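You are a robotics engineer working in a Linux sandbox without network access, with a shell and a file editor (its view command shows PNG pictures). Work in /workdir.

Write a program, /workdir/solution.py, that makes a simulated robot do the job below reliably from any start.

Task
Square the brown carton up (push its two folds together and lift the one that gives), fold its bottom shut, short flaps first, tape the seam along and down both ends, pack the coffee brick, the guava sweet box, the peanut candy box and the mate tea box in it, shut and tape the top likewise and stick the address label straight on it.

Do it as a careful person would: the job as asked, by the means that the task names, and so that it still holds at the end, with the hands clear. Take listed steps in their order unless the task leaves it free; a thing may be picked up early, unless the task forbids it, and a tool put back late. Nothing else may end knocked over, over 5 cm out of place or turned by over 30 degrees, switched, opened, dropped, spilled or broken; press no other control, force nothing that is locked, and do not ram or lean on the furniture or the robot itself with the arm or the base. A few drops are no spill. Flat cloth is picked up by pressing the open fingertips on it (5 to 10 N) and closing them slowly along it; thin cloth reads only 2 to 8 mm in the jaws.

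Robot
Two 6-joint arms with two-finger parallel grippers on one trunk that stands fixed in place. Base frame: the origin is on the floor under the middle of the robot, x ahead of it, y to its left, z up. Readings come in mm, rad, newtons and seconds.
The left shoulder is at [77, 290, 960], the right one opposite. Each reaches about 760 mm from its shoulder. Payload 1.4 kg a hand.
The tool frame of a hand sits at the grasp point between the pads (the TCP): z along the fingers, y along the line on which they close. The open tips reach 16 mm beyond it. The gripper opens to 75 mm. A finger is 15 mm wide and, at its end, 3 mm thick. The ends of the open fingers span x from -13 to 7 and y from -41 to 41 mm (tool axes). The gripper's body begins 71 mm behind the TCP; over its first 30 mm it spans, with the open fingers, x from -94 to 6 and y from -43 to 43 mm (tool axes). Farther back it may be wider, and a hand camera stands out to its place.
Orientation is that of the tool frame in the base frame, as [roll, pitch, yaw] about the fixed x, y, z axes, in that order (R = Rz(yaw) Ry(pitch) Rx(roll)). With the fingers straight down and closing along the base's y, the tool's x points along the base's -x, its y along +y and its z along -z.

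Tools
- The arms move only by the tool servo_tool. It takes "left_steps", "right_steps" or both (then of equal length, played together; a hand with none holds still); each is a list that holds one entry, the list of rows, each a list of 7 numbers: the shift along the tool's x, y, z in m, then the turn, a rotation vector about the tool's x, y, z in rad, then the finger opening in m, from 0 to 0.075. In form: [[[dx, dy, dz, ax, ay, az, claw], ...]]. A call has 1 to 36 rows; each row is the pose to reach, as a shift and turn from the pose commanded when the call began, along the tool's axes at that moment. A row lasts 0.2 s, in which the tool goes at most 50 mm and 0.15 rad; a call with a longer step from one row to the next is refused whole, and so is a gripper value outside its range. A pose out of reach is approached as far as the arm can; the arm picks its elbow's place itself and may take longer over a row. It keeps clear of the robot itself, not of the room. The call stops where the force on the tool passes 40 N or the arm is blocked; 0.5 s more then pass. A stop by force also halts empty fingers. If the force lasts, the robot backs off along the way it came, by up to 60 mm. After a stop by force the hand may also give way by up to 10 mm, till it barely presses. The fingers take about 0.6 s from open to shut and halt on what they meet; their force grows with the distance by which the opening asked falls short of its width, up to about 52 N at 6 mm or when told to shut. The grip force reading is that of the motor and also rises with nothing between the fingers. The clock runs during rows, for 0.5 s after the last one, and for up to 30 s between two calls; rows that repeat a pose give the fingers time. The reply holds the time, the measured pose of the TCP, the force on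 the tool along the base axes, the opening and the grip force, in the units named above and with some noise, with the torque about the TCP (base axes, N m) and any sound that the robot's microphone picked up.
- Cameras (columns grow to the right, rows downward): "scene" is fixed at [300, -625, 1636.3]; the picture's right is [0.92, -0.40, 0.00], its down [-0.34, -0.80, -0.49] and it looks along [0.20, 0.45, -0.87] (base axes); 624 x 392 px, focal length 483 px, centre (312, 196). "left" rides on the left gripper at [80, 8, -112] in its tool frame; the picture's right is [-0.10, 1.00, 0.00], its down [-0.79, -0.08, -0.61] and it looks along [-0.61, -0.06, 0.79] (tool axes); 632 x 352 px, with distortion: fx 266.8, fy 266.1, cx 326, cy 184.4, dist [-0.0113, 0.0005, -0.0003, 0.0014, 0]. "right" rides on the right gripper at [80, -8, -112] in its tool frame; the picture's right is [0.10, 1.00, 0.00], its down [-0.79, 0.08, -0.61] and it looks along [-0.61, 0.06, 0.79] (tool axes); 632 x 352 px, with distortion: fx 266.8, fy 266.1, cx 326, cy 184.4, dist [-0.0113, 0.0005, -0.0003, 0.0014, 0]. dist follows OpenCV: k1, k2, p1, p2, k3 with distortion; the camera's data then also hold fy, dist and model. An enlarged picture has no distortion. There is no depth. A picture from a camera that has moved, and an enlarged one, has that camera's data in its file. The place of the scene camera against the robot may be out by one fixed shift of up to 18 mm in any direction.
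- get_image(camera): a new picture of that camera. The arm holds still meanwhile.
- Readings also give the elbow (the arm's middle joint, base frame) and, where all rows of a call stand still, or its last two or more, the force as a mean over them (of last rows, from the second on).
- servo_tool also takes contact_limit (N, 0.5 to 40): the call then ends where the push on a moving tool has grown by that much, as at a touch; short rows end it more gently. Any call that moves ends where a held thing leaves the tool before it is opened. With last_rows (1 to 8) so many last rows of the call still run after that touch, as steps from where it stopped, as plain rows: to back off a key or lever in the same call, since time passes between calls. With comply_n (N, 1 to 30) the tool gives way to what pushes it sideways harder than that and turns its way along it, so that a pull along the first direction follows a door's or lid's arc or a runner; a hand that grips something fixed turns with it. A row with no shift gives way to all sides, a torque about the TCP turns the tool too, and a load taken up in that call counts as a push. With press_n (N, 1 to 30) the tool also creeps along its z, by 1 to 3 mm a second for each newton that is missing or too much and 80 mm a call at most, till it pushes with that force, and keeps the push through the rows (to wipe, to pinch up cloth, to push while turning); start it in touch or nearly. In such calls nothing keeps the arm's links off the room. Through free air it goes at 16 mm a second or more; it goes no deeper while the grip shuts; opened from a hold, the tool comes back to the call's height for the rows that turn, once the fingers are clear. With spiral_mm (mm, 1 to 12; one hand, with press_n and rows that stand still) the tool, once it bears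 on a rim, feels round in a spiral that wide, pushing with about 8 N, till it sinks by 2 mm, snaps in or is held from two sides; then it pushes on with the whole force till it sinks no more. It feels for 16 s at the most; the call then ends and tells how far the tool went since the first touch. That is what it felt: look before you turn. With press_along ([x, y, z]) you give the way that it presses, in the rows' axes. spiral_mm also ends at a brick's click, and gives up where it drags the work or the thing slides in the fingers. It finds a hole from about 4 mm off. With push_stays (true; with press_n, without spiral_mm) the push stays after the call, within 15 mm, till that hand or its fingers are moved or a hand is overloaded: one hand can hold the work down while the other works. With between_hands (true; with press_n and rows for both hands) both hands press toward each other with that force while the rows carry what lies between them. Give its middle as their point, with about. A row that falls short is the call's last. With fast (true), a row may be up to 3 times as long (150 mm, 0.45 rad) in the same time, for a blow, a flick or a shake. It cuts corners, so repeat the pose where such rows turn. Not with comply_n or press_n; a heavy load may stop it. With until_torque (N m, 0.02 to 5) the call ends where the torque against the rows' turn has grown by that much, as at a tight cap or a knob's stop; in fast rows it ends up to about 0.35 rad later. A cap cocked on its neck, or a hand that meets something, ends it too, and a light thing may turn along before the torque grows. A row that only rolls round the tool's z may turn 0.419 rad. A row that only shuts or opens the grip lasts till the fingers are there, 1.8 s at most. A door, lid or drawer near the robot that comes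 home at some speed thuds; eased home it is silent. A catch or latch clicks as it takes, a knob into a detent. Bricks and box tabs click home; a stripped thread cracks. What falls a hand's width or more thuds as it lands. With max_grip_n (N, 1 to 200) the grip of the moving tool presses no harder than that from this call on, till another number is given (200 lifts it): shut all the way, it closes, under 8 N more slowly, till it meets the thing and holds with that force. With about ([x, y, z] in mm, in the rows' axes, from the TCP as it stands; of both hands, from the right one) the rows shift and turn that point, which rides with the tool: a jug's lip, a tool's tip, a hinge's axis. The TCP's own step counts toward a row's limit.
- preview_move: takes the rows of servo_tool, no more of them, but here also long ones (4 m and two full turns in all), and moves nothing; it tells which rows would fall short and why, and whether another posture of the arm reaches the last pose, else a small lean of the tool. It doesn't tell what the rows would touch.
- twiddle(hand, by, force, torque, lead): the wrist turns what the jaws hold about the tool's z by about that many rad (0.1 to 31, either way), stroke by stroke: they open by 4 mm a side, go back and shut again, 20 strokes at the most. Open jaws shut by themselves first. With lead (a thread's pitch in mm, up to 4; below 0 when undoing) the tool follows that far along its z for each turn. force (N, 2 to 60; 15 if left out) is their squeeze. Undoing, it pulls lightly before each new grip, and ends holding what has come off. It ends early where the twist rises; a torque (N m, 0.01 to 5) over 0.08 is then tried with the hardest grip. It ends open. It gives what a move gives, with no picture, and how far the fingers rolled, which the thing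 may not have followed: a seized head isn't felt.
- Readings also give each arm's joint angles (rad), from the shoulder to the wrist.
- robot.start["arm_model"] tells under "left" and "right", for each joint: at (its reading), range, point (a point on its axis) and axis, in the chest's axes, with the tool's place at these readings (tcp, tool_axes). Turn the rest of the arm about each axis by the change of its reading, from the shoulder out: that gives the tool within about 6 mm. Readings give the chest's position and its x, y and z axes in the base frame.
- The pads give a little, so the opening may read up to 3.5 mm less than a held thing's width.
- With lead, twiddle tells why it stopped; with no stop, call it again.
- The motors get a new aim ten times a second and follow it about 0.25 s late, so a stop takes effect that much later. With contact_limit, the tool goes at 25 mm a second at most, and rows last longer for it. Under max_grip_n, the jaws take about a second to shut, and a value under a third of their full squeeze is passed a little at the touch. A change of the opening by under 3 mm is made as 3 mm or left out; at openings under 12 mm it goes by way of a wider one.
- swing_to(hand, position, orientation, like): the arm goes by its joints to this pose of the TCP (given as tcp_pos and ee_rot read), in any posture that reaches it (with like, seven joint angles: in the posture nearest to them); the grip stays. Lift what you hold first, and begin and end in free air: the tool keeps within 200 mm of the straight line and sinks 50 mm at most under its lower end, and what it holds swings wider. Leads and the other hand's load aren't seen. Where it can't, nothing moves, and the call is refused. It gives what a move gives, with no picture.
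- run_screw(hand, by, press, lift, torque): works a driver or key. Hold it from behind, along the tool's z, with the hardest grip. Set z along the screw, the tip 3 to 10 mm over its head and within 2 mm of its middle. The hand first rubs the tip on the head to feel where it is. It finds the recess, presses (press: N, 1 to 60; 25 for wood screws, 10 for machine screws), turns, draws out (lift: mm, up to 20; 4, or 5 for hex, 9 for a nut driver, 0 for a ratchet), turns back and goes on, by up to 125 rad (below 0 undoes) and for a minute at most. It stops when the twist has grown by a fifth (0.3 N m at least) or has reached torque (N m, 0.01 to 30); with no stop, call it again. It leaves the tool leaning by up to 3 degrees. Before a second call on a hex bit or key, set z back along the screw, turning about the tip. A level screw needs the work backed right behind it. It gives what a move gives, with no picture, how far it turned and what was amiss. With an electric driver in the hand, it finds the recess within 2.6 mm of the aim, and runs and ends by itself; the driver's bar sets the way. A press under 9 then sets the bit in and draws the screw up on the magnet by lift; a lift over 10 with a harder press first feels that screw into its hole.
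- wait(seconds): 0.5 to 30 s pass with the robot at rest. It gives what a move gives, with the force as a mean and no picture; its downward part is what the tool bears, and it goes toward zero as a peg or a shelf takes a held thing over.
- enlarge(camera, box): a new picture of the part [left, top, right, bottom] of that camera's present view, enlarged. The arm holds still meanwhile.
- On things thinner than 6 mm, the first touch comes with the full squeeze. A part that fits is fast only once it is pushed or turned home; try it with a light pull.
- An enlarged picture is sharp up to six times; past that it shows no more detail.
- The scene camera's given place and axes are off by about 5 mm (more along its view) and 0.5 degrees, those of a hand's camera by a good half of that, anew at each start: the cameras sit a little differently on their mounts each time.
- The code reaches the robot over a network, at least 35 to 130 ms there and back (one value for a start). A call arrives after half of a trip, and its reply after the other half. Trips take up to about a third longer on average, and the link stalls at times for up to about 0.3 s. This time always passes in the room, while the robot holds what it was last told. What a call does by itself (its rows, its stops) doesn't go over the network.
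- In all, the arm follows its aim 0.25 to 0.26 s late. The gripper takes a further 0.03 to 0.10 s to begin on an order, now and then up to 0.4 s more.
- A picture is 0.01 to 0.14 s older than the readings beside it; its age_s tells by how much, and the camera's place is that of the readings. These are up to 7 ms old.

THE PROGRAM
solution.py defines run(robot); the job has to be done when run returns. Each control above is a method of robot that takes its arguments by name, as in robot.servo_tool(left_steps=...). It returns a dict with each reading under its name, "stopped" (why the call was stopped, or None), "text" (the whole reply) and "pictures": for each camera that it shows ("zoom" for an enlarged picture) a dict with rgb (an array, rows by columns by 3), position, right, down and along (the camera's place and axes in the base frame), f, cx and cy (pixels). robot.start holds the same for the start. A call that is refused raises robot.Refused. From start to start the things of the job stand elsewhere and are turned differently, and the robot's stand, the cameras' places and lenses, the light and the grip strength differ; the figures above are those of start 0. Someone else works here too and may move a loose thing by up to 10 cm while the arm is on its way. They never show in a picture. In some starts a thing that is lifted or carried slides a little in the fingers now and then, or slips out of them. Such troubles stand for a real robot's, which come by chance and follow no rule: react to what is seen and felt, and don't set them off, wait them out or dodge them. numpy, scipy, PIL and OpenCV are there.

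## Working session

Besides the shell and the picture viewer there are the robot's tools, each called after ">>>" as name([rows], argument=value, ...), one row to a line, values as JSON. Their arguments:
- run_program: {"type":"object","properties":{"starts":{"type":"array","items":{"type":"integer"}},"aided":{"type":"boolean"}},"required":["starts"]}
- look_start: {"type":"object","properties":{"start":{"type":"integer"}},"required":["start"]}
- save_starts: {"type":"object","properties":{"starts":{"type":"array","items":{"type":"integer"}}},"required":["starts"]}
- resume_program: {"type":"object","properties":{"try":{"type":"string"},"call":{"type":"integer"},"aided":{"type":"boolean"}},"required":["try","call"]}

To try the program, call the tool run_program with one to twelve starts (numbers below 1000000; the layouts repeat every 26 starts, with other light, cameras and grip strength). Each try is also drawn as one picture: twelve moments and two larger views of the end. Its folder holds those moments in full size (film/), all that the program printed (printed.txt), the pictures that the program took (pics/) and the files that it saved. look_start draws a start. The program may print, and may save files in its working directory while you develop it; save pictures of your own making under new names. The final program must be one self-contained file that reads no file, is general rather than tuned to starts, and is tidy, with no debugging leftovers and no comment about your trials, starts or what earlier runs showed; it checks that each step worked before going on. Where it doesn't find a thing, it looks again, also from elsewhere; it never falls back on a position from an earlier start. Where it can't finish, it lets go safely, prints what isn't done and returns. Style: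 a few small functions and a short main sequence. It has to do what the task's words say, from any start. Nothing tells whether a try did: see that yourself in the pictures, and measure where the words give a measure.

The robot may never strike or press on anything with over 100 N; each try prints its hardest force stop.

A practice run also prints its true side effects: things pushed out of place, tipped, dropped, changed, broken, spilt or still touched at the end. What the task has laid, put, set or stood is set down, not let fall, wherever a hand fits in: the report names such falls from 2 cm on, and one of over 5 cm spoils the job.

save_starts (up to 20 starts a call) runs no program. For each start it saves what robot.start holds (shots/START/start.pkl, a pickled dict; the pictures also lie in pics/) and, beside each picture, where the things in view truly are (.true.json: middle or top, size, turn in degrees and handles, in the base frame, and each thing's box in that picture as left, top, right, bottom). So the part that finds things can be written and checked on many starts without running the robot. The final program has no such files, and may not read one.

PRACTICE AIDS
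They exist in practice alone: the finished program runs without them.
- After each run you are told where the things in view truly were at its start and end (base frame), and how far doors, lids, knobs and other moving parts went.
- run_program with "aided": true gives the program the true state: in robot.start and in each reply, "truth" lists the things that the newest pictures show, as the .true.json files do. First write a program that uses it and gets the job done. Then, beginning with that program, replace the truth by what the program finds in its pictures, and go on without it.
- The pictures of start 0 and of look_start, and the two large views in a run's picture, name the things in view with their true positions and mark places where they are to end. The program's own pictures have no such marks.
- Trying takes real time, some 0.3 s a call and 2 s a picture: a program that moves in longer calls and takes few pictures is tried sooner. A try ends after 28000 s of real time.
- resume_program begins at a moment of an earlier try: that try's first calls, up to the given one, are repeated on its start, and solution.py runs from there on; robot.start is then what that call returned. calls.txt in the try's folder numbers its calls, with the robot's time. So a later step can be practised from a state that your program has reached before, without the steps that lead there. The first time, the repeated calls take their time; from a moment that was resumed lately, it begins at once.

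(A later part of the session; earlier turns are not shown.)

```bash
cd /workdir && cat src/g_find.py
```

```text
# ---------------------------------------------------------------- finding things

BINS = 12  # directions of edges
COARSE, MEDIUM, FINE = 14, 7, 3  # by how many mm an edge may lie off at the stages of a search
SURE, LIKELY = 0.26, 0.18  # qualities of a fit
GRID = np.insert(np.moveaxis(np.mgrid[230:760:5.0, -800:400:5.0], 0, -1), 2, TABLE, axis=2)  # all that is in reach
TONES = np.array([[1 / 3, 1 / 3, 1 / 3], [1, -1, 0], [0, 1, -1]], np.float32)
PAINTS = {  # by how much lighter, redder and yellower than the table they are
    "card": lambda light, red, yellow: (red + yellow > 11) & (yellow > 5),
    "brown": lambda light, red, yellow: (abs(red - yellow - 28) < 22) & (red > 2) & (yellow > -20) & (light < 15),
    "pink": lambda light, red, yellow: (red > 6) & (yellow < -19),
    "yellow": lambda light, red, yellow: (red > 8) & (yellow > 22),
    "green": lambda light, red, yellow: red < -24,
    "red": lambda light, red, yellow: (red > 14) & (red - yellow > 25),
    "steel": lambda light, red, yellow: (red + yellow < -8) & (red > -19) & (light > -65),
    "black": lambda light, red, yellow: (red + yellow < -20) & (red > -22) & (light < 10),
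    "white": lambda light, red, yellow: (red + yellow < -24) & (light > 22)}


def tones(rgb, floor=6):
    return 100 * np.log(rgb + np.float32(floor)) @ TONES.T


def blurred(image, sigma):
    return cv2.GaussianBlur(np.float32(image), (0, 0), sigma)


def edge_maps(rgb):
    """For each direction, how clearly (0 to 1) an edge runs through each pixel."""
    image = blurred(tones(rgb, 25) * np.float32([1, 2.5, 2.5]), 0.8)
    across, down = (cv2.Sobel(image, -1, *order, scale=1 / 8) for order in ((1, 0), (0, 1)))
    (v, u), powers = np.mgrid[-5:6, -5:6], []
    for angle in np.arange(BINS) * np.pi / BINS:
        c, s = float(np.cos(angle)), float(np.sin(angle))
        line = np.exp(-((u * c + v * s) / 4.5) ** 4 - ((v * c - u * s) / 0.7) ** 2)
        powers.append(cv2.transform(cv2.filter2D(c * down - s * across, -1, line / line.sum()) ** 2, np.ones((1, 3))))
    strongest = cv2.dilate(np.max(powers, 0), np.ones((3, 3))) + 0.01
    return [power / (power + 6) * (power / strongest) ** 2 for power in powers]


class Mesh:
    """Points on the edges and faces of some solids, as weights of their corners."""

    def __init__(self, solids, step):
        self.step, corners = step, np.vstack([np.vstack(solid) for solid in solids])
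        weights, edges, quads, self.faces, self.firsts, first = np.eye(len(corners)), [], [], [], [], 0
        for number, solid in enumerate(solids):
            low, high = first + np.arange(2 * len(solid[0])).reshape(2, -1)
            first = high[-1] + 1
            sides = [(low[i - 1], low[i], high[i - 1], high[i]) for i in range(len(low))]
            edges += [pair for a, b, c, d in sides for pair in ((a, b), (c, d), (a, c))[:3 if len(low) == 4 else 2]]
            self.firsts.append(len(self.faces))
            for face in [[side] for side in sides] + [[(ring[i], ring[i + 1], ring[-1 - i], ring[-2 - i])
                                                       for i in range(len(low) // 2 - 1)] for ring in (low[::-1], high)]:
                quads += [(quad, len(self.faces), number) for quad in face]
                self.faces.append(face[0][:3])

        def shares(a, b, pitch):
            count = int(norm(corners[a] - corners[b]) / pitch + 0.7)
            return (np.arange(count) + 0.5) / max(count, 1)

        self.rim, self.along = np.swapaxes([(weights[[a, b]].T @ (1 - s, s), weights[b] - weights[a])
                                            for a, b in edges for s in shares(a, b, step)], 0, 1)
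        self.spots, self.face, self.solid = map(np.array, zip(*[
            (weights[[a, b, c, d]].T @ np.outer((1 - t, t), (1 - s, s)).ravel(), face, number)
            for (a, b, c, d), face, number in quads for s in shares(a, b, 1.5 * step) for t in shares(b, d, 1.5 * step)]))

    def planes(self, corners):
        a, b, c = corners[np.transpose(self.faces)]
        normals = unit(np.cross(b - a, c - a))
        return normals, (normals * a).sum(1)

    def unhidden(self, points, planes, eye):
        normals, offsets = planes
        start, end = (np.float32(place @ normals.T - offsets + 0.4) for place in (eye, points))
        share = start / (start - end + 1e-4)
        enters = np.maximum.reduceat(np.where(start > 0, np.where(end > 0, 2, share), 0), self.firsts, axis=1)
        leaves = np.minimum.reduceat(np.where((start <= 0) & (end > 0), share, 1), self.firsts, axis=1)
        return (enters >= leaves).all(1)


class Sight:
    """What a picture tells for or against a thing's edges and paints at each pixel."""

    def __init__(self, view, thing, others):
        self.eye, middle = view.frame[:3, 3], thing.middle()
        self.distance = norm(middle - self.eye)
        view = deepcopy(view)
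        view.hide([part for other in others for part in other.parts() if in_the_way(part, self.eye, middle)], 1)
        zoom = min(1, 1.1 * self.distance / view.lens[0, 0])
        rgb, free = (cv2.resize(image, None, fx=zoom, fy=zoom, interpolation=cv2.INTER_AREA) for image in (view.rgb, view.free))
        self.free = np.pad(np.float32(free[2:-2, 2:-2]), 2)
        self.camera = np.array([[zoom, 0, zoom / 2], [0, zoom, zoom / 2], [0, 0, 1]]) @ view.lens @ inv(view.frame)[:3]
        colours = cv2.split(np.float32(tones(blurred(rgb, 1.2)) - view.table_tone))
        against = np.where(PAINTS["steel"](*colours), -0.1, -0.4)  # any paint may look like steel where it glares
        paints = [blurred(np.where(PAINTS[paint](*colours), 0.6, against), 1.5) * self.free for paint in thing.paints]
        edges, self.maps, self.per_mm = edge_maps(rgb), {}, zoom * view.lens[0, 0] / self.distance
        for scale in (COARSE, MEDIUM, FINE):
            pixels = scale * self.per_mm
            wide = [blurred(cv2.dilate(edge * self.free, np.ones((int(pixels + 1) | 1,) * 2)), pixels / 3.5) for edge in edges]
            usual = [np.maximum(cv2.blur(edge, (int(3 * pixels + 15) | 1,) * 2), 0.22) for edge in wide]
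            self.maps[scale] = np.stack([*((np.array(wide) - usual) * self.free), *paints])

    def pixels(self, points, moves):
        seen = np.float32(self.camera @ moves) @ np.float32(np.insert(points, 3, 1, axis=1).T)
        return np.moveaxis(seen[:, :2] / np.maximum(seen[:, 2:], 1e-3), 1, 0)

    def tally(self, mesh, corners, planes, scale, moves):
        """The evidence for each move of a thing, and how much of the thing is in view before the moves."""
        rim, along, spots = mesh.rim @ corners, unit(mesh.along @ corners), mesh.spots @ corners
        facing = (planes[0][mesh.face] * unit(self.eye - spots)).sum(1)
        edges, faces = mesh.unhidden(rim, planes, self.eye), facing > 0.1
        faces[faces] = mesh.unhidden(spots[faces], planes, self.eye)
        rim, along = rim[edges], along[edges]
        here, on = (np.complex64((1, 1j) @ self.pixels(rim + by * along, STAY)[:, 0]) for by in (0, mesh.step))
        layers = np.r_[np.round(np.angle(on - here) * BINS / np.pi).astype(int) % BINS,
                       np.minimum(BINS + mesh.solid[faces], len(self.maps[scale]) - 1)]
        weights = np.r_[norm(np.cross(along, unit(self.eye - rim))) / crowding(here, on - here + 0.01, FINE * self.per_mm), facing[faces]]
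        weights *= min(2, (400 / self.distance) ** 0.5)
        u, v = self.pixels(np.vstack([rim, spots[faces]]), np.vstack([moves, STAY]))
        u, v = np.clip(u, 0, self.free.shape[1] - 1).astype(int), np.clip(v, 0, self.free.shape[0] - 1).astype(int)
        return self.maps[scale][layers, v[:-1], u[:-1]] @ weights, self.free[v[-1], u[-1]] @ weights


def crowding(places, steps, width):
    """How many bits of edge, given as complex pixels, lie on top of each one."""
    offs = (places[:, None] - places) / steps
    shared = np.maximum(1 - np.abs(offs.real), 0) * np.maximum(1 - np.abs(offs.imag * np.abs(steps) / (1.5 * width)), 0)
    return (shared * (np.abs(np.sin(np.angle(steps)[:, None] - np.angle(steps))) < 0.35)).sum(1)


def in_the_way(part, eye, point):
    """Whether a solid may hide what is round a point: it lies higher, or no face has both eye and point outside."""
    low, high = part
    up = high[0] - low[0]
    normals, places = np.vstack([np.cross(np.roll(low, -1, 0) - low, up), up, -up]), np.vstack([low, high[0], low[0]])
    return part[..., 2].min() > point[2] - 3 or not np.all([((end - places) * normals).sum(1) > -1e-6 for end in (eye, point)], 0).any()


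class Search:
    """Moves and bends copies of a thing till they fit some pictures."""

    def __init__(self, thing, views, others):
        self.radius = norm(thing.corners() - thing.middle()).max()
        self.mesh = Mesh(thing.shape(), 14 if isinstance(thing, Carton) else 5)
        self.sights = [Sight(view, thing, others) for view in views]

    def tally(self, thing, scale, moves):
        corners = thing.corners()
        planes = self.mesh.planes(corners)
        return list(zip(*(sight.tally(self.mesh, corners, planes, scale, moves) for sight in self.sights)))

    def shifted(self, thing, scale, reach, turns, step, count=1):
        """The best few places on a grid round a thing, as (score, thing)."""
        line, origin = np.arange(-reach, reach + 0.01, step), pose(thing.frame[:3, 3])
        moves = np.repeat([origin @ flat(0, 0, 0, turn) @ inv(origin) for turn in turns], len(line) ** 2, 0)
        shifts = np.tile(list(product(line, line)), (len(turns), 1))
        moves[:, :2, 3] += shifts
        scores, found = sum(self.tally(thing, scale, moves)[0]) - 0.02 * norm(shifts), []
        for _ in range(count):
            k = scores.argmax()
            found.append((scores[k], thing.like(moves[k] @ thing.frame)))
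            scores[norm(shifts - shifts[k]) < 2.5 * step] = -np.inf
        return found

    def nudged(self, thing, scale, step):
        return self.shifted(thing, scale, 2 * step, np.arange(-2, 3) * np.degrees(1.3 * step / self.radius), step)[0]

    def bent(self, thing, expected, scale, span, step):
        for name, (least, most) in thing.ranges().items():
            angles = np.unique(np.clip(thing.angles[name] + np.arange(-span, span + 1, step), least, most))
            choices = [thing.like(thing.frame, **{name: angle}) for angle in angles]
            scored = [self.shifted(choice, scale, scale if name == "corner" else 0, [0], scale / 2)[0] for choice in choices]
            thing = max(scored, key=lambda pair: pair[0] - min(abs(pair[1].angles[name] - expected.angles[name]), 20) / 5)[1]
        return thing

    def found(self, expected, turns):
        """The best fit in a wide circle round where a thing is expected, as (score, thing)."""
        rough = [pair for turn in turns for pair in self.shifted(expected.turned(turn), COARSE, 120, (-10, 0, 10), 10, 3)]
        rough = [expected] + [thing for _, thing in sorted(rough, key=first_of)[-4:]]
        thing = max((self.nudged(self.nudged(thing, COARSE, 6)[1], MEDIUM, 3) for thing in rough), key=first_of)[1]
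        thing = self.nudged(self.bent(thing, expected, MEDIUM, 120, 6), MEDIUM, 3)[1]
        thing = self.nudged(self.bent(thing, expected, MEDIUM, 120, 6), FINE, 2)[1]
        return self.nudged(self.bent(thing, thing, FINE, 4, 2), FINE, 0.7)

    def quality(self, thing):
        """The evidence per bit in view; each picture may be a little off."""
        scores, in_view = self.tally(thing, FINE, np.array([pose(shift) for shift in product((-4, -2, 0, 2, 4), repeat=3)]))
        return np.max(scores, 1).sum() / (sum(in_view) + 30)


def first_of(pair):
    return pair[0]


def fit(thing, views, others):
    """Looks for a thing in some pictures: as it should lie, or else as it may. Tells whether it is there."""
    expected = thing.like(thing.frame)
    search = Search(expected, views, others)
    fits = [search.found(expected, (0,) if thing.seen else thing.turns())]
    if search.quality(fits[0][1]) < SURE:
        fits += [search.found(stance, stance.turns()) for stance in expected.stances()]
    found = max(fits, key=first_of)[1]
    fit.info = (len(fits), search.quality(found))  # DEV
    if search.quality(found) < LIKELY:
        return False
    vars(thing).update(vars(found), seen=found)
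    return True


def colours_at(view, points):
    """Which of some points a picture shows, and their tones against the table's."""
    u, v = np.moveaxis(np.clip(view.pixels(points), -9, 9999).astype(np.float32), -1, 0)
    shown, rgb = (cv2.remap(image, u, v, cv2.INTER_NEAREST) for image in (view.free, cv2.blur(view.rgb, (3, 3))))
    return shown > 0, np.float32(tones(rgb) - view.table_tone)


def likely_spots(thing, views, others):
    """The places on the table where a thing's colours show most, at its height."""
    corners = thing.like(thing.at_first).corners()
    width, points = np.ptp(corners, axis=0)[:2].min(), GRID + (corners[:, 2].max() - TABLE) * Z
    shown, colours = map(np.array, zip(*(colours_at(view, points) for view in views)))
    shares = [(PAINTS[paint](*np.moveaxis(colours, -1, 0)) & shown).sum(0) / (shown.sum(0) + 2) for paint in thing.paints[:2]]
    votes = np.prod([blurred(share, width / 20) for share in shares], 0)
    for other in others:
        votes[norm((points - other.middle())[..., :2]) < 0.6 * np.ptp(other.corners(), axis=0)[:2].min()] = 0
    for _ in range(3):
        spot = points.reshape(-1, 3)[votes.argmax()]
        votes[norm(points - spot) < width] = 0
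        yield spot


def discover(thing, spots, views, others):
    """Looks for a thing at some places, in the pictures that show them best."""
    for spot in spots:
        around = spot + 40 * np.array(list(product((-1, 0, 1), (-1, 0, 1), [0])))[None]
        ways = [view.frame[:3, 3] - spot for view in views]
        worth = [colours_at(view, around)[0].mean() ** 3 * way[2] / max(norm(way), 300) ** 1.5 for view, way in zip(views, ways)]
        thing.frame = pose(spot, thing.at_first)
        if fit(thing, [views[k] for k in np.argsort(worth)[-6:]], others):
            return


def find_things(job, views):
    """Looks for the things that have not been found yet. Tells whether all of them are known now."""
    for camera, tone in job.table_tone.items():
        looks = [colours_at(view, GRID[20:-15, 20:-30]) for view in views if view.camera == camera]
        tone += np.median(np.vstack([colours[shown] for shown, colours in looks]), 0)
    for thing in (thing for thing in job.things.values() if not thing.seen):
        known = [other for other in job.things.values() if other.seen]
        loads = [other.middle() for other in known if other.name in CARRIES.get(thing.name, ())]
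        discover(thing, [np.mean(loads, 0)] if loads else likely_spots(thing, views, known), views, known)
    return all(thing.seen for thing in job.things.values())


def clutter(job, points):
    """Those of the points that belong to other things on the table, which the arms have to keep clear of."""
    points = points[(np.abs(points - (600, -200, TABLE + 225)) < (300, 750, 200)).all(1)]
    points = points[job.obstacles().query(points)[0] > 30]
    return points[cKDTree(points).query_ball_point(points, 45, return_length=True) > 4]
```

```bash
cd /workdir && cat src/f_things.py src/h_job.py src/z_main.py
```

```text
# ---------------------------------------------------------------- the things

BOARD, FLAP = 3.5, 76.0
WALLS = ("near", "right", "far", "left")
GOODS = {"coffee brick": (75, 48, 40), "guava sweet box": (75, 50, 34), "peanut candy box": (72, 46, 38),
         "mate tea box": (70, 50, 40)}
ROLLER = vec(141, -50, 29)  # in the tape gun's frame
CARRIES = {"tray": GOODS, "feeder": ["label"]}
FEEDER = 75  # its height


class Thing:
    """Solids in a frame whose origin lies in the middle of their underside."""

    at_first = pose((0, 0, TABLE + FEEDER))  # about how it lies when the job begins, once it has come to rest

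    def __init__(self, name, solids, paints, weight=0.0, floor=TABLE):
        self.name, self.solids, self.paints, self.weight, self.floor = name, solids, paints.split(), weight, floor
        self.frame, self.angles, self.seen = None, {}, None

    def shape(self):
        return self.solids

    def parts(self, frame=None):
        return [at(self.frame if frame is None else frame, solid) for solid in self.shape()]

    def corners(self):
        return at(self.frame, np.vstack([solid.reshape(-1, 3) for solid in self.shape()]))

    def middle(self):
        corners = self.corners()
        return (corners.min(0) + corners.max(0)) / 2

    def yaw(self):
        return heading(self.frame[:3, 0])

    def seated(self, frame):
        return flat(*frame[:2, 3], self.floor or frame[2, 3], heading(frame[:3, 0]))

    def like(self, frame, **angles):
        """A copy that has come to rest from this frame."""
        twin = copy(self)
        twin.angles = self.angles | angles
        twin.frame = twin.seated(frame)
        return twin

    def turned(self, degrees):
        return self.like(pose(self.frame[:3, 3], rot(Z, degrees) @ self.frame[:3, :3]))

    def ranges(self):
        """The least and the most of each angle that is free."""
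        return {}

    def turns(self):
        return range(0, 360, 30) if len(self.shape()) > 1 else range(-60, 91, 30)

    def stances(self):
        """How it may lie if a step has gone wrong."""
        return [self, self.seen] if self.seen else []


def hinge(wall, corner):
    """The frame at the upper edge of a carton's wall, inside: x along it, y inward."""
    ways = [200 * X, 150 * rot(Z, corner) @ X]
    ways += [-way for way in ways]
    k = WALLS.index(wall)
    return pose(ways[k - 1] / 2 + (47 if k % 2 else 50.5) * Z, axes(Z, ways[k]))


@lru_cache(maxsize=1000)
def panels(wall, corner, upper, lower):
    """A wall and its two flaps, at these angles."""
    half, free = (100, 100) if wall in ("near", "far") else (75, 71.5)
    frame, flap = hinge(wall, corner), block((-free, free), (-BOARD, 0), (0, FLAP))
    high = 2 * frame[2, 3]
    return [at(frame, block((-half, half), (-BOARD, 0), (-high, 0))), at(frame @ pose(turn=rot(X, -upper)), flap),
            at(frame @ pose(-high * Z, rot(Y, 180) @ rot(X, -lower)), flap)]


class Carton(Thing):
    """Its frame lies amid the walls: x from left to right, z toward the end whose flaps are worked on."""

    at_first = pose(turn=rot(Z, -90) @ rot(X, 90))

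    def __init__(self):
        super().__init__("carton", None, "card", 0.6)
        self.angles = dict.fromkeys(WALLS, 0.0) | {"corner": 2.0}  # of these flaps, and between the walls
        self.other_end = 0.0  # the angle of the other flaps

    def hinge(self, wall):
        return hinge(wall, self.angles["corner"])

    def flap(self, wall, angle=None):
        """The frame of a flap on the table: z from its hinge to its edge."""
        return self.frame @ self.hinge(wall) @ pose(turn=rot(X, -(self.angles[wall] if angle is None else angle)))

    def shape(self):
        return [solid for wall in WALLS for solid in panels(wall, self.angles["corner"], self.angles[wall], self.other_end)]

    def seated(self, frame):
        return self.placed(*frame[:2, 3], heading(frame[:3, 0]), 0 if frame[2, 2] > 0.7 else 90)

    def ranges(self):
        flaps = dict.fromkeys(("near", "far", "left", "right") if self.angles["corner"] > 50 else (), (-25, 90))
        return ({"corner": (45 if self.frame[2, 2] > 0.7 else 2, 110)} if self.other_end < 45 else {}) | flaps

    def turns(self):
        return range(0, 360, 30) if self.angles["corner"] < 50 else range(-60, 91, 30)

    def stances(self):
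        loose = self.seen and self.other_end < 45 and self.frame[2, 2] < 0.7
        return super().stances() + [self.like(self.frame, corner=corner) for corner in (2, 18, 36, 56, 80) if loose]

    def placed(self, x, y, yaw, pitch=0.0, up=0.0):
        """Its frame on the table, or up above it; with a pitch of 90 it lies, its open end to the robot."""
        turn = rot(Z, yaw) @ rot(X, pitch)
        return pose((x, y, TABLE + up - min((solid @ turn[2]).min() for solid in self.shape())), turn)


def make_things():
    gun = [drum(33, 8, 55, (4, 54)), drum(33, 8, 37.5, (54, 55)), block((-152, -25), (-28, -6), (13, 45)),
           drum(*ROLLER[:2], 12.5, (4, 54))]
    things = [Carton(), Thing("tape gun", gun, "yellow red red black", 5.0),
              Thing("label", [block((-50, 50), (-35, 35), (0, 0.3))], "white", floor=None),
              Thing("feeder", [block((-51, 59), (-60, 60), (0, FEEDER))], "black")]
    things += [Thing(name, [block((-a / 2, a / 2), (-b / 2, b / 2), (0, c))], paint, 1.5, TABLE + 3.5)
               for (name, (a, b, c)), paint in zip(reversed(GOODS.items()), ("green", "yellow", "pink", "brown"))]
    things += [Thing("tray", [block((-100, 100), (-85, 85), (0, 12))], "steel")]
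    return {thing.name: thing for thing in things}
# ---------------------------------------------------------------- the robot among the things

STAND = skin([block((-100, 135), (-450, 450), (700, 885))], 25)
SIGHT = unit(vec(-0.42, 0, 0.9))  # where a hand's camera sees best, in the tool's axes


class Missed(Trouble):
    """A grip or a push that failed, and may be tried again once the thing has been found anew."""

    def __init__(self, text, thing=None):
        super().__init__(text)
        self.thing = thing


class Job(Rig):
    """The rig, with what it knows of the things on the table."""

    def __init__(self, robot):
        super().__init__(robot)
        self.things, self.clutter, self.held = make_things(), np.zeros((0, 3)), {}
        self.carton, self.gun, self.label = (self.things[name] for name in ("carton", "tape gun", "label"))

    def play(self, ways, jaws=None, hold=0, **options):
        done = super().play(ways, jaws, hold, **options)
        for hand, (thing, grip) in list(self.held.items()):
            thing.frame = self.read(hand) @ grip
            if hand in ways and not done and "left the tool" in self.now["text"]:
                self.let_go(hand)
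                raise Missed(f"the {thing.name} slipped out of the fingers", thing)
        return done

    def hold(self, hand, thing):
        self.held[hand] = (thing, inv(self.read(hand)) @ thing.frame)
        self.weight[hand] = (thing.weight, at(inv(self.read(hand)), thing.middle()))

    def let_go(self, hand):
        self.held.pop(hand, None)
        self.weight[hand] = (0, TIP)

    def carrying(self, hand, frame):
        """The tool's pose for the held thing to lie in this frame."""
        return frame @ inv(self.held[hand][1])

    def body(self, hand, tool, jaw=None):
        """Points all over an arm and its load."""
        parts = arm_skin(hand, 5 * round((self.jaw[hand] if jaw is None else jaw) / 5))
        if hand in self.held:
            thing, grip = self.held[hand]
            parts = parts + [(6, skin(thing.parts(grip), 15))]
        return np.vstack(arm_at(hand, tool, parts))

    def obstacles(self, *but):
        """All but these things and hands, for measuring gaps."""
        loads = [thing for thing, _ in self.held.values()]
        things = [thing for thing in self.things.values() if thing not in (*but, *loads) and thing.frame is not None]
        arms = [self.body(hand, self.read(hand)) for hand in SIDE if hand not in but]
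        return cKDTree(np.vstack([STAND, self.clutter, *arms, *(skin(thing.parts()) for thing in things)]))

    def ease(self, hand, tools, obstacles, jaw=None, enough=10.0):
        """The least of the joints' room (degrees) and half the gap to obstacles (mm) at these poses."""
        least = min(enough, *(self.room(hand, tool) for tool in tools))
        return min(least, *(gap(self.body(hand, tool, jaw), obstacles) / 2 - 2 for tool in tools)) if least > 0 else least

    def raised(self, hand, tool, by):
        return self.leant(hand, pose(by * Z) @ tool)

    def route(self, hand, tool, jaw):
        """The stops of a way to a pose that is clear of things."""
        obstacles, widest, start = self.obstacles(hand), max(self.jaw[hand], jaw or 0), self.goal[hand]

        @lru_cache(maxsize=None)
        def leg(a, b):
            tools = self.joint_way(hand, stops[a], stops[b])
            clouds = (self.body(hand, tool, self.jaw[hand] if a == 0 else widest) for tool in tools)
            return min(min(gap(cloud, obstacles), cloud[:, 2].min() - TABLE + 5) for cloud in clouds)

        stops = [start, tool, tip_at((330, 340 * SIDE[hand], 1050), aim(0, 35))]
        stops += [self.raised(hand, end @ pose(-back * Z), up) for end in (start, tool) for back, up in ((0, 70), (70, 30), (30, 160))]
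        choices = [[()] + [(k,) for k in group if self.room(hand, stops[k]) > 2] for group in ((2,), (3, 4, 5), (6, 7, 8))]
        routes = [(0, *first, *middle, *last, 1) for middle, first, last in product(*choices)]
        enough = min(22, leg(0, 0) - 3, leg(1, 1) - 3)
        route = best(sorted(routes, key=len), lambda route: min(map(leg, route, route[1:])), enough)
        return [stops[k] for k in route[1:]]

    def travel(self, hand, tool, jaw=None):
        """Goes to a pose through free air."""
        for _ in range(3):
            if hand in self.adrift:
                self.anchor(hand)
            *stops, _ = self.route(hand, tool, jaw)
            if all(self.swing(hand, stop, jaw if k else None) for k, stop in enumerate(stops)) and self.swing(hand, tool, jaw, hold=2):
                return
            self.go(hand, self.raised(hand, self.goal[hand], 40), speed=60)
        raise Trouble(f"the {hand} arm is stopped on its way")

    def park(self, *hands):
        for hand in hands:
            if apart(self.goal[hand], parked(hand))[0] > 20:
                self.travel(hand, parked(hand), 75)

    def watching(self, hand, thing, turn=0):
        """A pose from which a hand's camera has a good view of a thing."""
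        s, middle, obstacles = SIDE[hand], thing.middle(), self.obstacles(hand)
        distance = 210 + max(norm(part - middle).max() for part in thing.parts())
        eye, tools = self.bracket[hand][:3, 3], []
        for way, steep, spin in product((115, 135, 95, 155, 180), (50, 65), range(0, 360, 30)):
            sight = -rot(Z, s * (way + turn)) @ rot(Y, -steep) @ X
            tools.append(tip_at(middle - distance * sight, axes(sight, rot(sight, spin) @ Z) @ axes(SIGHT, X).T, eye))
        return best(tools, lambda tool: self.ease(hand, [tool], obstacles, 75, 15), 15)

    def glance(self, thing, hands=SIDE):
        """Finds a thing anew from where the cameras are."""
        views = [self.photo(hand) for hand in hands] + self.scene_photos(thing)
        return fit(thing, views, [other for other in self.things.values() if other is not thing])

    def scene_photos(self, thing):
        spots = self.overview.pixels(np.vstack([np.vstack(part) for part in thing.parts()]))
        size = self.overview.free.shape[::-1]
        low, high = np.clip([spots.min(0) - 35, spots.max(0) + 35], 0, size).astype(int).tolist()
        return [self.photo("scene", low + high)] if min(np.subtract(high, low)) > 60 else []

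    def look(self, thing, hands=None):
        """Finds a thing anew, with the hands drawn back to see it; from elsewhere too if need be."""
        if not hands:
            hands = SIDE if thing is self.carton else ["left" if thing.frame[1, 3] > -150 else "right"]
            self.park(*(hand for hand in SIDE if hand not in hands))
        for turn in (0, 40, -30):
            for hand in hands:
                self.travel(hand, self.watching(hand, thing, turn), 75)
            if self.glance(thing, hands):
                return
        raise Trouble(f"the {thing.name} can't be found")


def gap(points, obstacles):
    return min(obstacles.query(points, distance_upper_bound=40)[0].min(), 40)


def best(choices, score, enough=np.inf):
    """The first choice whose score is enough, or else the one with the highest."""
    scored = []
    for choice in choices:
        scored.append((score(choice), choice))
        if scored[-1][0] >= enough:
            break
    return max(scored, key=lambda pair: pair[0])[1]
# ---------------------------------------------------------------- the job

def get_ready(job):
    views = survey(job)
    points = calibrate(job, views)
    if not find_things(job, views) and not find_things(job, survey(job, aside=50)):
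        raise Trouble("some things can't be found: " + ", ".join(name for name, thing in job.things.items() if not thing.seen))
    job.overview, job.clutter, job.gun_home = views[0], clutter(job, points), job.gun.frame


def shut_bottom(job):
    set_upright(job)
    fold_flaps(job)


def put_gun_back(job):
    move_gun(job, job.gun_home)


STEPS = (("find the things", get_ready), ("square the carton up", square_up), ("fold its bottom shut", shut_bottom),
         ("tape its bottom", tape), ("turn it over", turn_over), ("pack the goods", pack), ("fold its top shut", fold_flaps),
         ("tape its top", tape), ("stick the label on", label_carton), ("put the tape gun back", put_gun_back))


def run(robot):
    job = Job(robot)
    for number, (_, step) in enumerate(STEPS):
        try:
            step(job)
        except Trouble as trouble:
            print(f"Stopped, as {trouble}. Not done:", ", ".join(words for words, _ in STEPS[number:]))
            withdraw(job)
            break
    job.park(*SIDE)
```

```bash
cd /workdir && cat dev/shim.py
```

```text
"""Development harness round job.Job: log, truth in place of vision, checkpoints, saved looks, dry checks."""
import copy,hashlib,io,os,pickle,re,sys,time,traceback
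os.environ.setdefault('OPENBLAS_NUM_THREADS','1')
import job
from job import *
from PIL import Image
cv2.setNumThreads(1)
np.set_printoptions(precision=1,suppress=True,linewidth=190)
DRY=[]; OPT=dict(truth=True,cache=True,keep=True); G=[None]
def log(*a):
    with open('log.txt','a') as f: print(*a,file=f)
job.print=lambda *a:(log('PRINT',*a),print(*a))
def I(v): return '('+','.join('%d'%round(x) for x in np.ravel(v))+')'
def corners(xs,ys,zs): return np.array([(x,y,z) for x in xs for y in ys for z in zs],float)
NAMES={'tape gun':'red tape gun','tray':'pantry tray','feeder':'label feeder','label':'address label'}
def true_state(thing,T):
    """frame (and angles) of a thing by the truth; None if it isn't listed"""
    if thing.name=='carton':
        if 'brown carton' not in T: return None
        c=T['brown carton']; t=c['tilt']; w=T['right wall']['now'] if 'right wall' in T else thing.angles['corner']; flip=thing.other_end>45
        now=lambda k,d:T[k]['now'] if k in T else d
        up=T['front bottom flap']['pivot'][2]>c['centre'][2] if 'front bottom flap' in T else not flip
        pitch=90-(t if up else -t)+(180 if flip else 0)
        R=rot(Z,c['yaw'])@rot(X,pitch); r=np.radians(w); k=-1 if flip else 1
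        A=dict(zip(WALLS,('back','right','front','left') if flip else ('front','right','back','left')))
        A={a:now(b+(' top flap' if flip else ' bottom flap'),thing.angles[a]) for a,b in A.items()}; A['corner']=180-w if flip else w
        return pose(vec(*c['centre'])+R@vec(75*np.cos(r),k*(1.75+75*np.sin(r)),0),R),A
    t=T.get(NAMES.get(thing.name,thing.name))
    if t is None: return None
    yaw=t['yaw']+(90 if thing.name in('label','feeder') else 0)
    if thing.name=='label' and t['centre'][2]>830 and thing.frame is not None: yaw=thing.yaw()+wrap(yaw-thing.yaw(),180)
    return flat(*t['centre'][:2],t['centre'][2]-t['size'][2]/2,yaw),None
def tell(thing,st=None):
    f,A=st or (thing.frame,getattr(thing,'angles',None))
    return f'{thing.name.split()[0]} {I(f[:3,3])} y{heading(f[:3,0]):.0f} t{np.degrees(np.arccos(np.clip(f[2,2],-1,1))):.0f}'+(' '+' '.join(f'{k[0]}{v:.0f}' for k,v in A.items()) if A else '')
def pack_view(v):
    v=copy(v); v.rgb=cv2.imencode('.png',v.rgb)[1]; v.free=cv2.imencode('.png',v.free)[1]; return v
def unpack_view(v):
    v=copy(v); v.rgb=cv2.imdecode(v.rgb,-1); v.free=cv2.imdecode(v.free,-1); return v
real_fit,real_find=job.fit,job.find_things
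def dev_fit(thing,views,others,*a,**k):
    g=G[0]
    if DRY: return True
    T={k:t for k,t in g.truth.items() if t['n']>=g.n-len(views)+1}; st=true_state(thing,T); g.k+=1; prior=tell(thing)
    if OPT['keep']: pickle.dump(dict(thing=thing,others=others,views=[pack_view(v) for v in views],true=st,truth=T,where=g.where(3),n=g.n,args=(a,k),hands={h:(g.read(h),g.width(h)) for h in SIDE}),open(f'look{g.k:03d}.pkl','wb'))
    if OPT['truth']:
        ok=st is not None
        if ok:
            thing.frame=st[0]
            if st[1]: thing.angles.update(st[1])
        log(f'[{g.n} t={g.now["time_s"]:.0f}] L{g.k}',g.where(2),tell(thing) if ok else 'NOT SEEN','| was',prior.split(' y')[0].split()[-1])
    else:
        t=time.time(); ok=real_fit(thing,views,others,*a,**k)
        log(f'[{g.n} t={g.now["time_s"]:.0f}] L{g.k}',g.where(2),tell(thing) if ok else 'NOT SEEN',*(['| true',tell(thing,st).split(' ',1)[1]] if st else []),'%.0fs'%(time.time()-t))
    return ok
job.fit=dev_fit
class Dev(job.Job):
    def __init__(s,robot,ck=None):
        s.n=0; s.k=0; s.truth={}; s.mem={}; G[0]=s
        if ck: s.__dict__.update(pickle.load(open(ck,'rb'))); s.robot=robot; s.now=robot.start
        else: super().__init__(robot)
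        s.take(robot.start)
    def take(s,r):
        for t in r.get('truth',[]) or []: s.truth[t['name'].replace('brown carton ','')]=dict(t,n=s.n)
    def call(s,name,**a):
        r=super().call(name,**a); s.n+=1; s.take(r); s.sounds=getattr(s,'sounds',[])+r.get('heard','').replace(',',' ').split()
        for line in r['text'].split('\n'):
            if name not in('get_image','enlarge') and line and not re.match(r"(stops so far|heard: (rip|snap)|time_s|left_|right_|chest|(left|right) joints allow)",line): log('  #',s.n,s.where(),line[:170])
        return r
    def play(s,ways,jaws=None,hold=0,**o):
        for h,w in ways.items():
            m=[s.room(h,T) for T in w]
            if min(m)<(OPT.get('room',3) if DRY else -0.5):
                q=s.motors_for(h,w[int(np.argmin(m))]); log('!! reach',s.where(),h,'%.0f'%min(m),'joint',1+np.minimum(q-LOWEST,HIGHEST-q).argmin(),'row',int(np.argmin(m)),'/',len(m))
        if DRY: s.near(ways,jaws or {})
        s.sounds=[]
        try: return super().play(ways,jaws,hold,**o)
        finally:
            if not DRY:
                t=f'{s.n} t{s.now["time_s"]:.0f} {s.where(1)}'
                for h,w in ways.items(): r=s.read(h); t+=f' |{h[0]} {I(at(r,TIP))} e{I(at(r,TIP)-at(w[-1],TIP))} F{I(s.force(h))} w{s.width(h):.0f}'
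                if 'right' in s.held and s.held['right'][0] is s.gun and s.gun.frame[2,3]>850: t+=s.roller(OPT.get('gun'))
                with open('trace.txt','a') as f: print(t,''.join(w[0] for w in s.sounds),file=f)
    def roller(s,box=None):
        t=f' roller {I(at(inv(seam(s.carton))@s.gun.frame,ROLLER))}'
        if box:
            v=s.photo('scene',box); Image.fromarray(v.rgb).save(f'v{s.n:03d}.png'); G_=s.truth['red tape gun']; st=true_state(s.carton,s.truth); L=inv(st[0]@flat(0,0,54,180))
            c=at(L,G_['centre']); d=unit(c-at(L,G_['handles'][0])); y=unit(np.cross(Y,d)); x,y=[np.cos(.179)*d-np.sin(.179)*y,np.sin(.179)*d+np.cos(.179)*y]
            t+=f' true {I(c+141*x-50*y)} lean {np.degrees(np.arctan2(x[0],-x[2])):.0f} ax {I(57*(L@s.gun.frame)[[0,2],2])} cart {I(at(inv(seam(s.carton)),st[0][:3,3])[:2])} {heading(st[0][:3,0])-s.carton.yaw():.0f}'
        return t
    def where(s,k=2): return '>'.join(f.name+(f':{f.lineno}' if i==k-1 else '') for i,f in enumerate([f for f in traceback.extract_stack() if f.filename.endswith('job.py') and f.name not in ('play','move','go','shift','grip','swing','settle','persist','call','glance','look','travel','<lambda>','run','act','roll','hover','gun_at')][-k:]))
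    def near(s,ways,jaws):
        n=len(next(iter(ways.values()))); W={h:ways.get(h,[s.goal[h]]*n) for h in SIDE}; J={h:jaws.get(h,s.jaw[h]) for h in SIDE}; out=[]
        rows=sorted(set([*range(n-1,-1,-2)])); B={h:[s.body(h,W[h][i],J[h]) for i in (rows if h in ways else [0])] for h in SIDE}
        if len(ways)==2: d=min(gap(a,cKDTree(b)) for a,b in zip(*B.values()))
        else: d=gap(np.vstack(B[next(iter(ways))]),cKDTree(B[other(next(iter(ways)))][0]))
        if d<8: out.append(f'hands {d:.0f}')
        loads=[t for t,_ in s.held.values()]; moving='travel' in [f.name for f in traceback.extract_stack()]
        for h in ways:
            P=np.vstack(B[h])
            if moving and P[:,2].min()<TABLE+5: out.append(f'{h} table {P[:,2].min()-TABLE:.0f}')
            for k,c in [(t.name,skin(t.parts(),7)) for t in s.things.values() if t not in loads and t.frame is not None and (moving or t is not s.carton)]+[('stand',STAND),('card',s.clutter)]:
                if len(c) and (d:=gap(P,cKDTree(c)))<5.5 and not (not moving and k in (*GOODS,'tape gun','label','tray') and re.search('take|put_|stick|dab',s.where(3))): out.append(f'{h} {k} {d:.0f}')
        if out: log('!! near',s.where(),'(travel)'*moving,*out)
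    def save(s,name):
        if DRY: return
        pickle.dump({k:v for k,v in s.__dict__.items() if k!='robot'},open(f'ck_{name}.pkl','wb')); log(f'CK {name} call {s.n}')
    def st(s,tag='',hands=SIDE):
        t=f'[{s.n}] {tag}'
        for h in hands:
            r=s.read(h); c=s.goal[h]; t+=f' |{h[0]} {I(at(r,TIP))} e{I(at(r,TIP)-at(c,TIP))} F{I(s.force(h))} w{s.width(h):.0f}'
        log(t)
def aided_ready(g):
    """survey and calibration (cached by start), things by the truth"""
    key='/workdir/cal/K'+hashlib.md5(str([g.robot.start[h+'_tcp_pos'] for h in SIDE]).encode()+g.robot.start['pictures']['scene']['rgb'][:4].tobytes()*0).hexdigest()[:8]+'.pkl'
    if DRY:
        for h in SIDE: g.swing(h,parked(h))
        g.overview=View(g.robot.start['pictures']['scene'],'scene')
    elif OPT['cache'] and os.path.exists(key):
        for h in SIDE: g.anchor(h); g.swing(h,parked(h))
        d=pickle.load(open(key,'rb')); g.truth=d.pop('truth'); g.__dict__.update(d)
        for h in SIDE: g.goal[h]=g.tool_at(h,g.aimed[h])
    else:
        V=survey(g); x,n=calibrate(g,V); g.overview=V[0]; log('cal',x[:6],x[15:21],int(n.sum()))
        pickle.dump({k:getattr(g,k) for k in('zero','base','mount','overview','truth','clutter')},open(key,'wb'))
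        pickle.dump(dict(views=[pack_view(v) for v in V],truth=g.truth,clutter=g.clutter),open('survey.pkl','wb'))
    for t in g.things.values():
        st=true_state(t,g.truth); t.frame=st[0]
    g.gun_home=g.gun.frame
    if not len(g.clutter): g.clutter=skin([block((0,60),(-260,200),(740,1000))],25)+vec(g.label.frame[0,3]+180,-200,0)
def runner(robot,steps=None,ck=None,main=None):
    g=Dev(robot,ck); t=time.time()
    try:
        for i in steps if steps is not None else ():
            if DRY: log('>>',i)
            (aided_ready if i==0 and OPT['truth'] else STEPS[i][1])(g); g.save(str(i))
        if main: main(g)
    except Exception: log(traceback.format_exc()[-700:])
    log('real %.0f s, sim %.0f s, %d calls'%(time.time()-t,g.now['time_s'],g.n))
```

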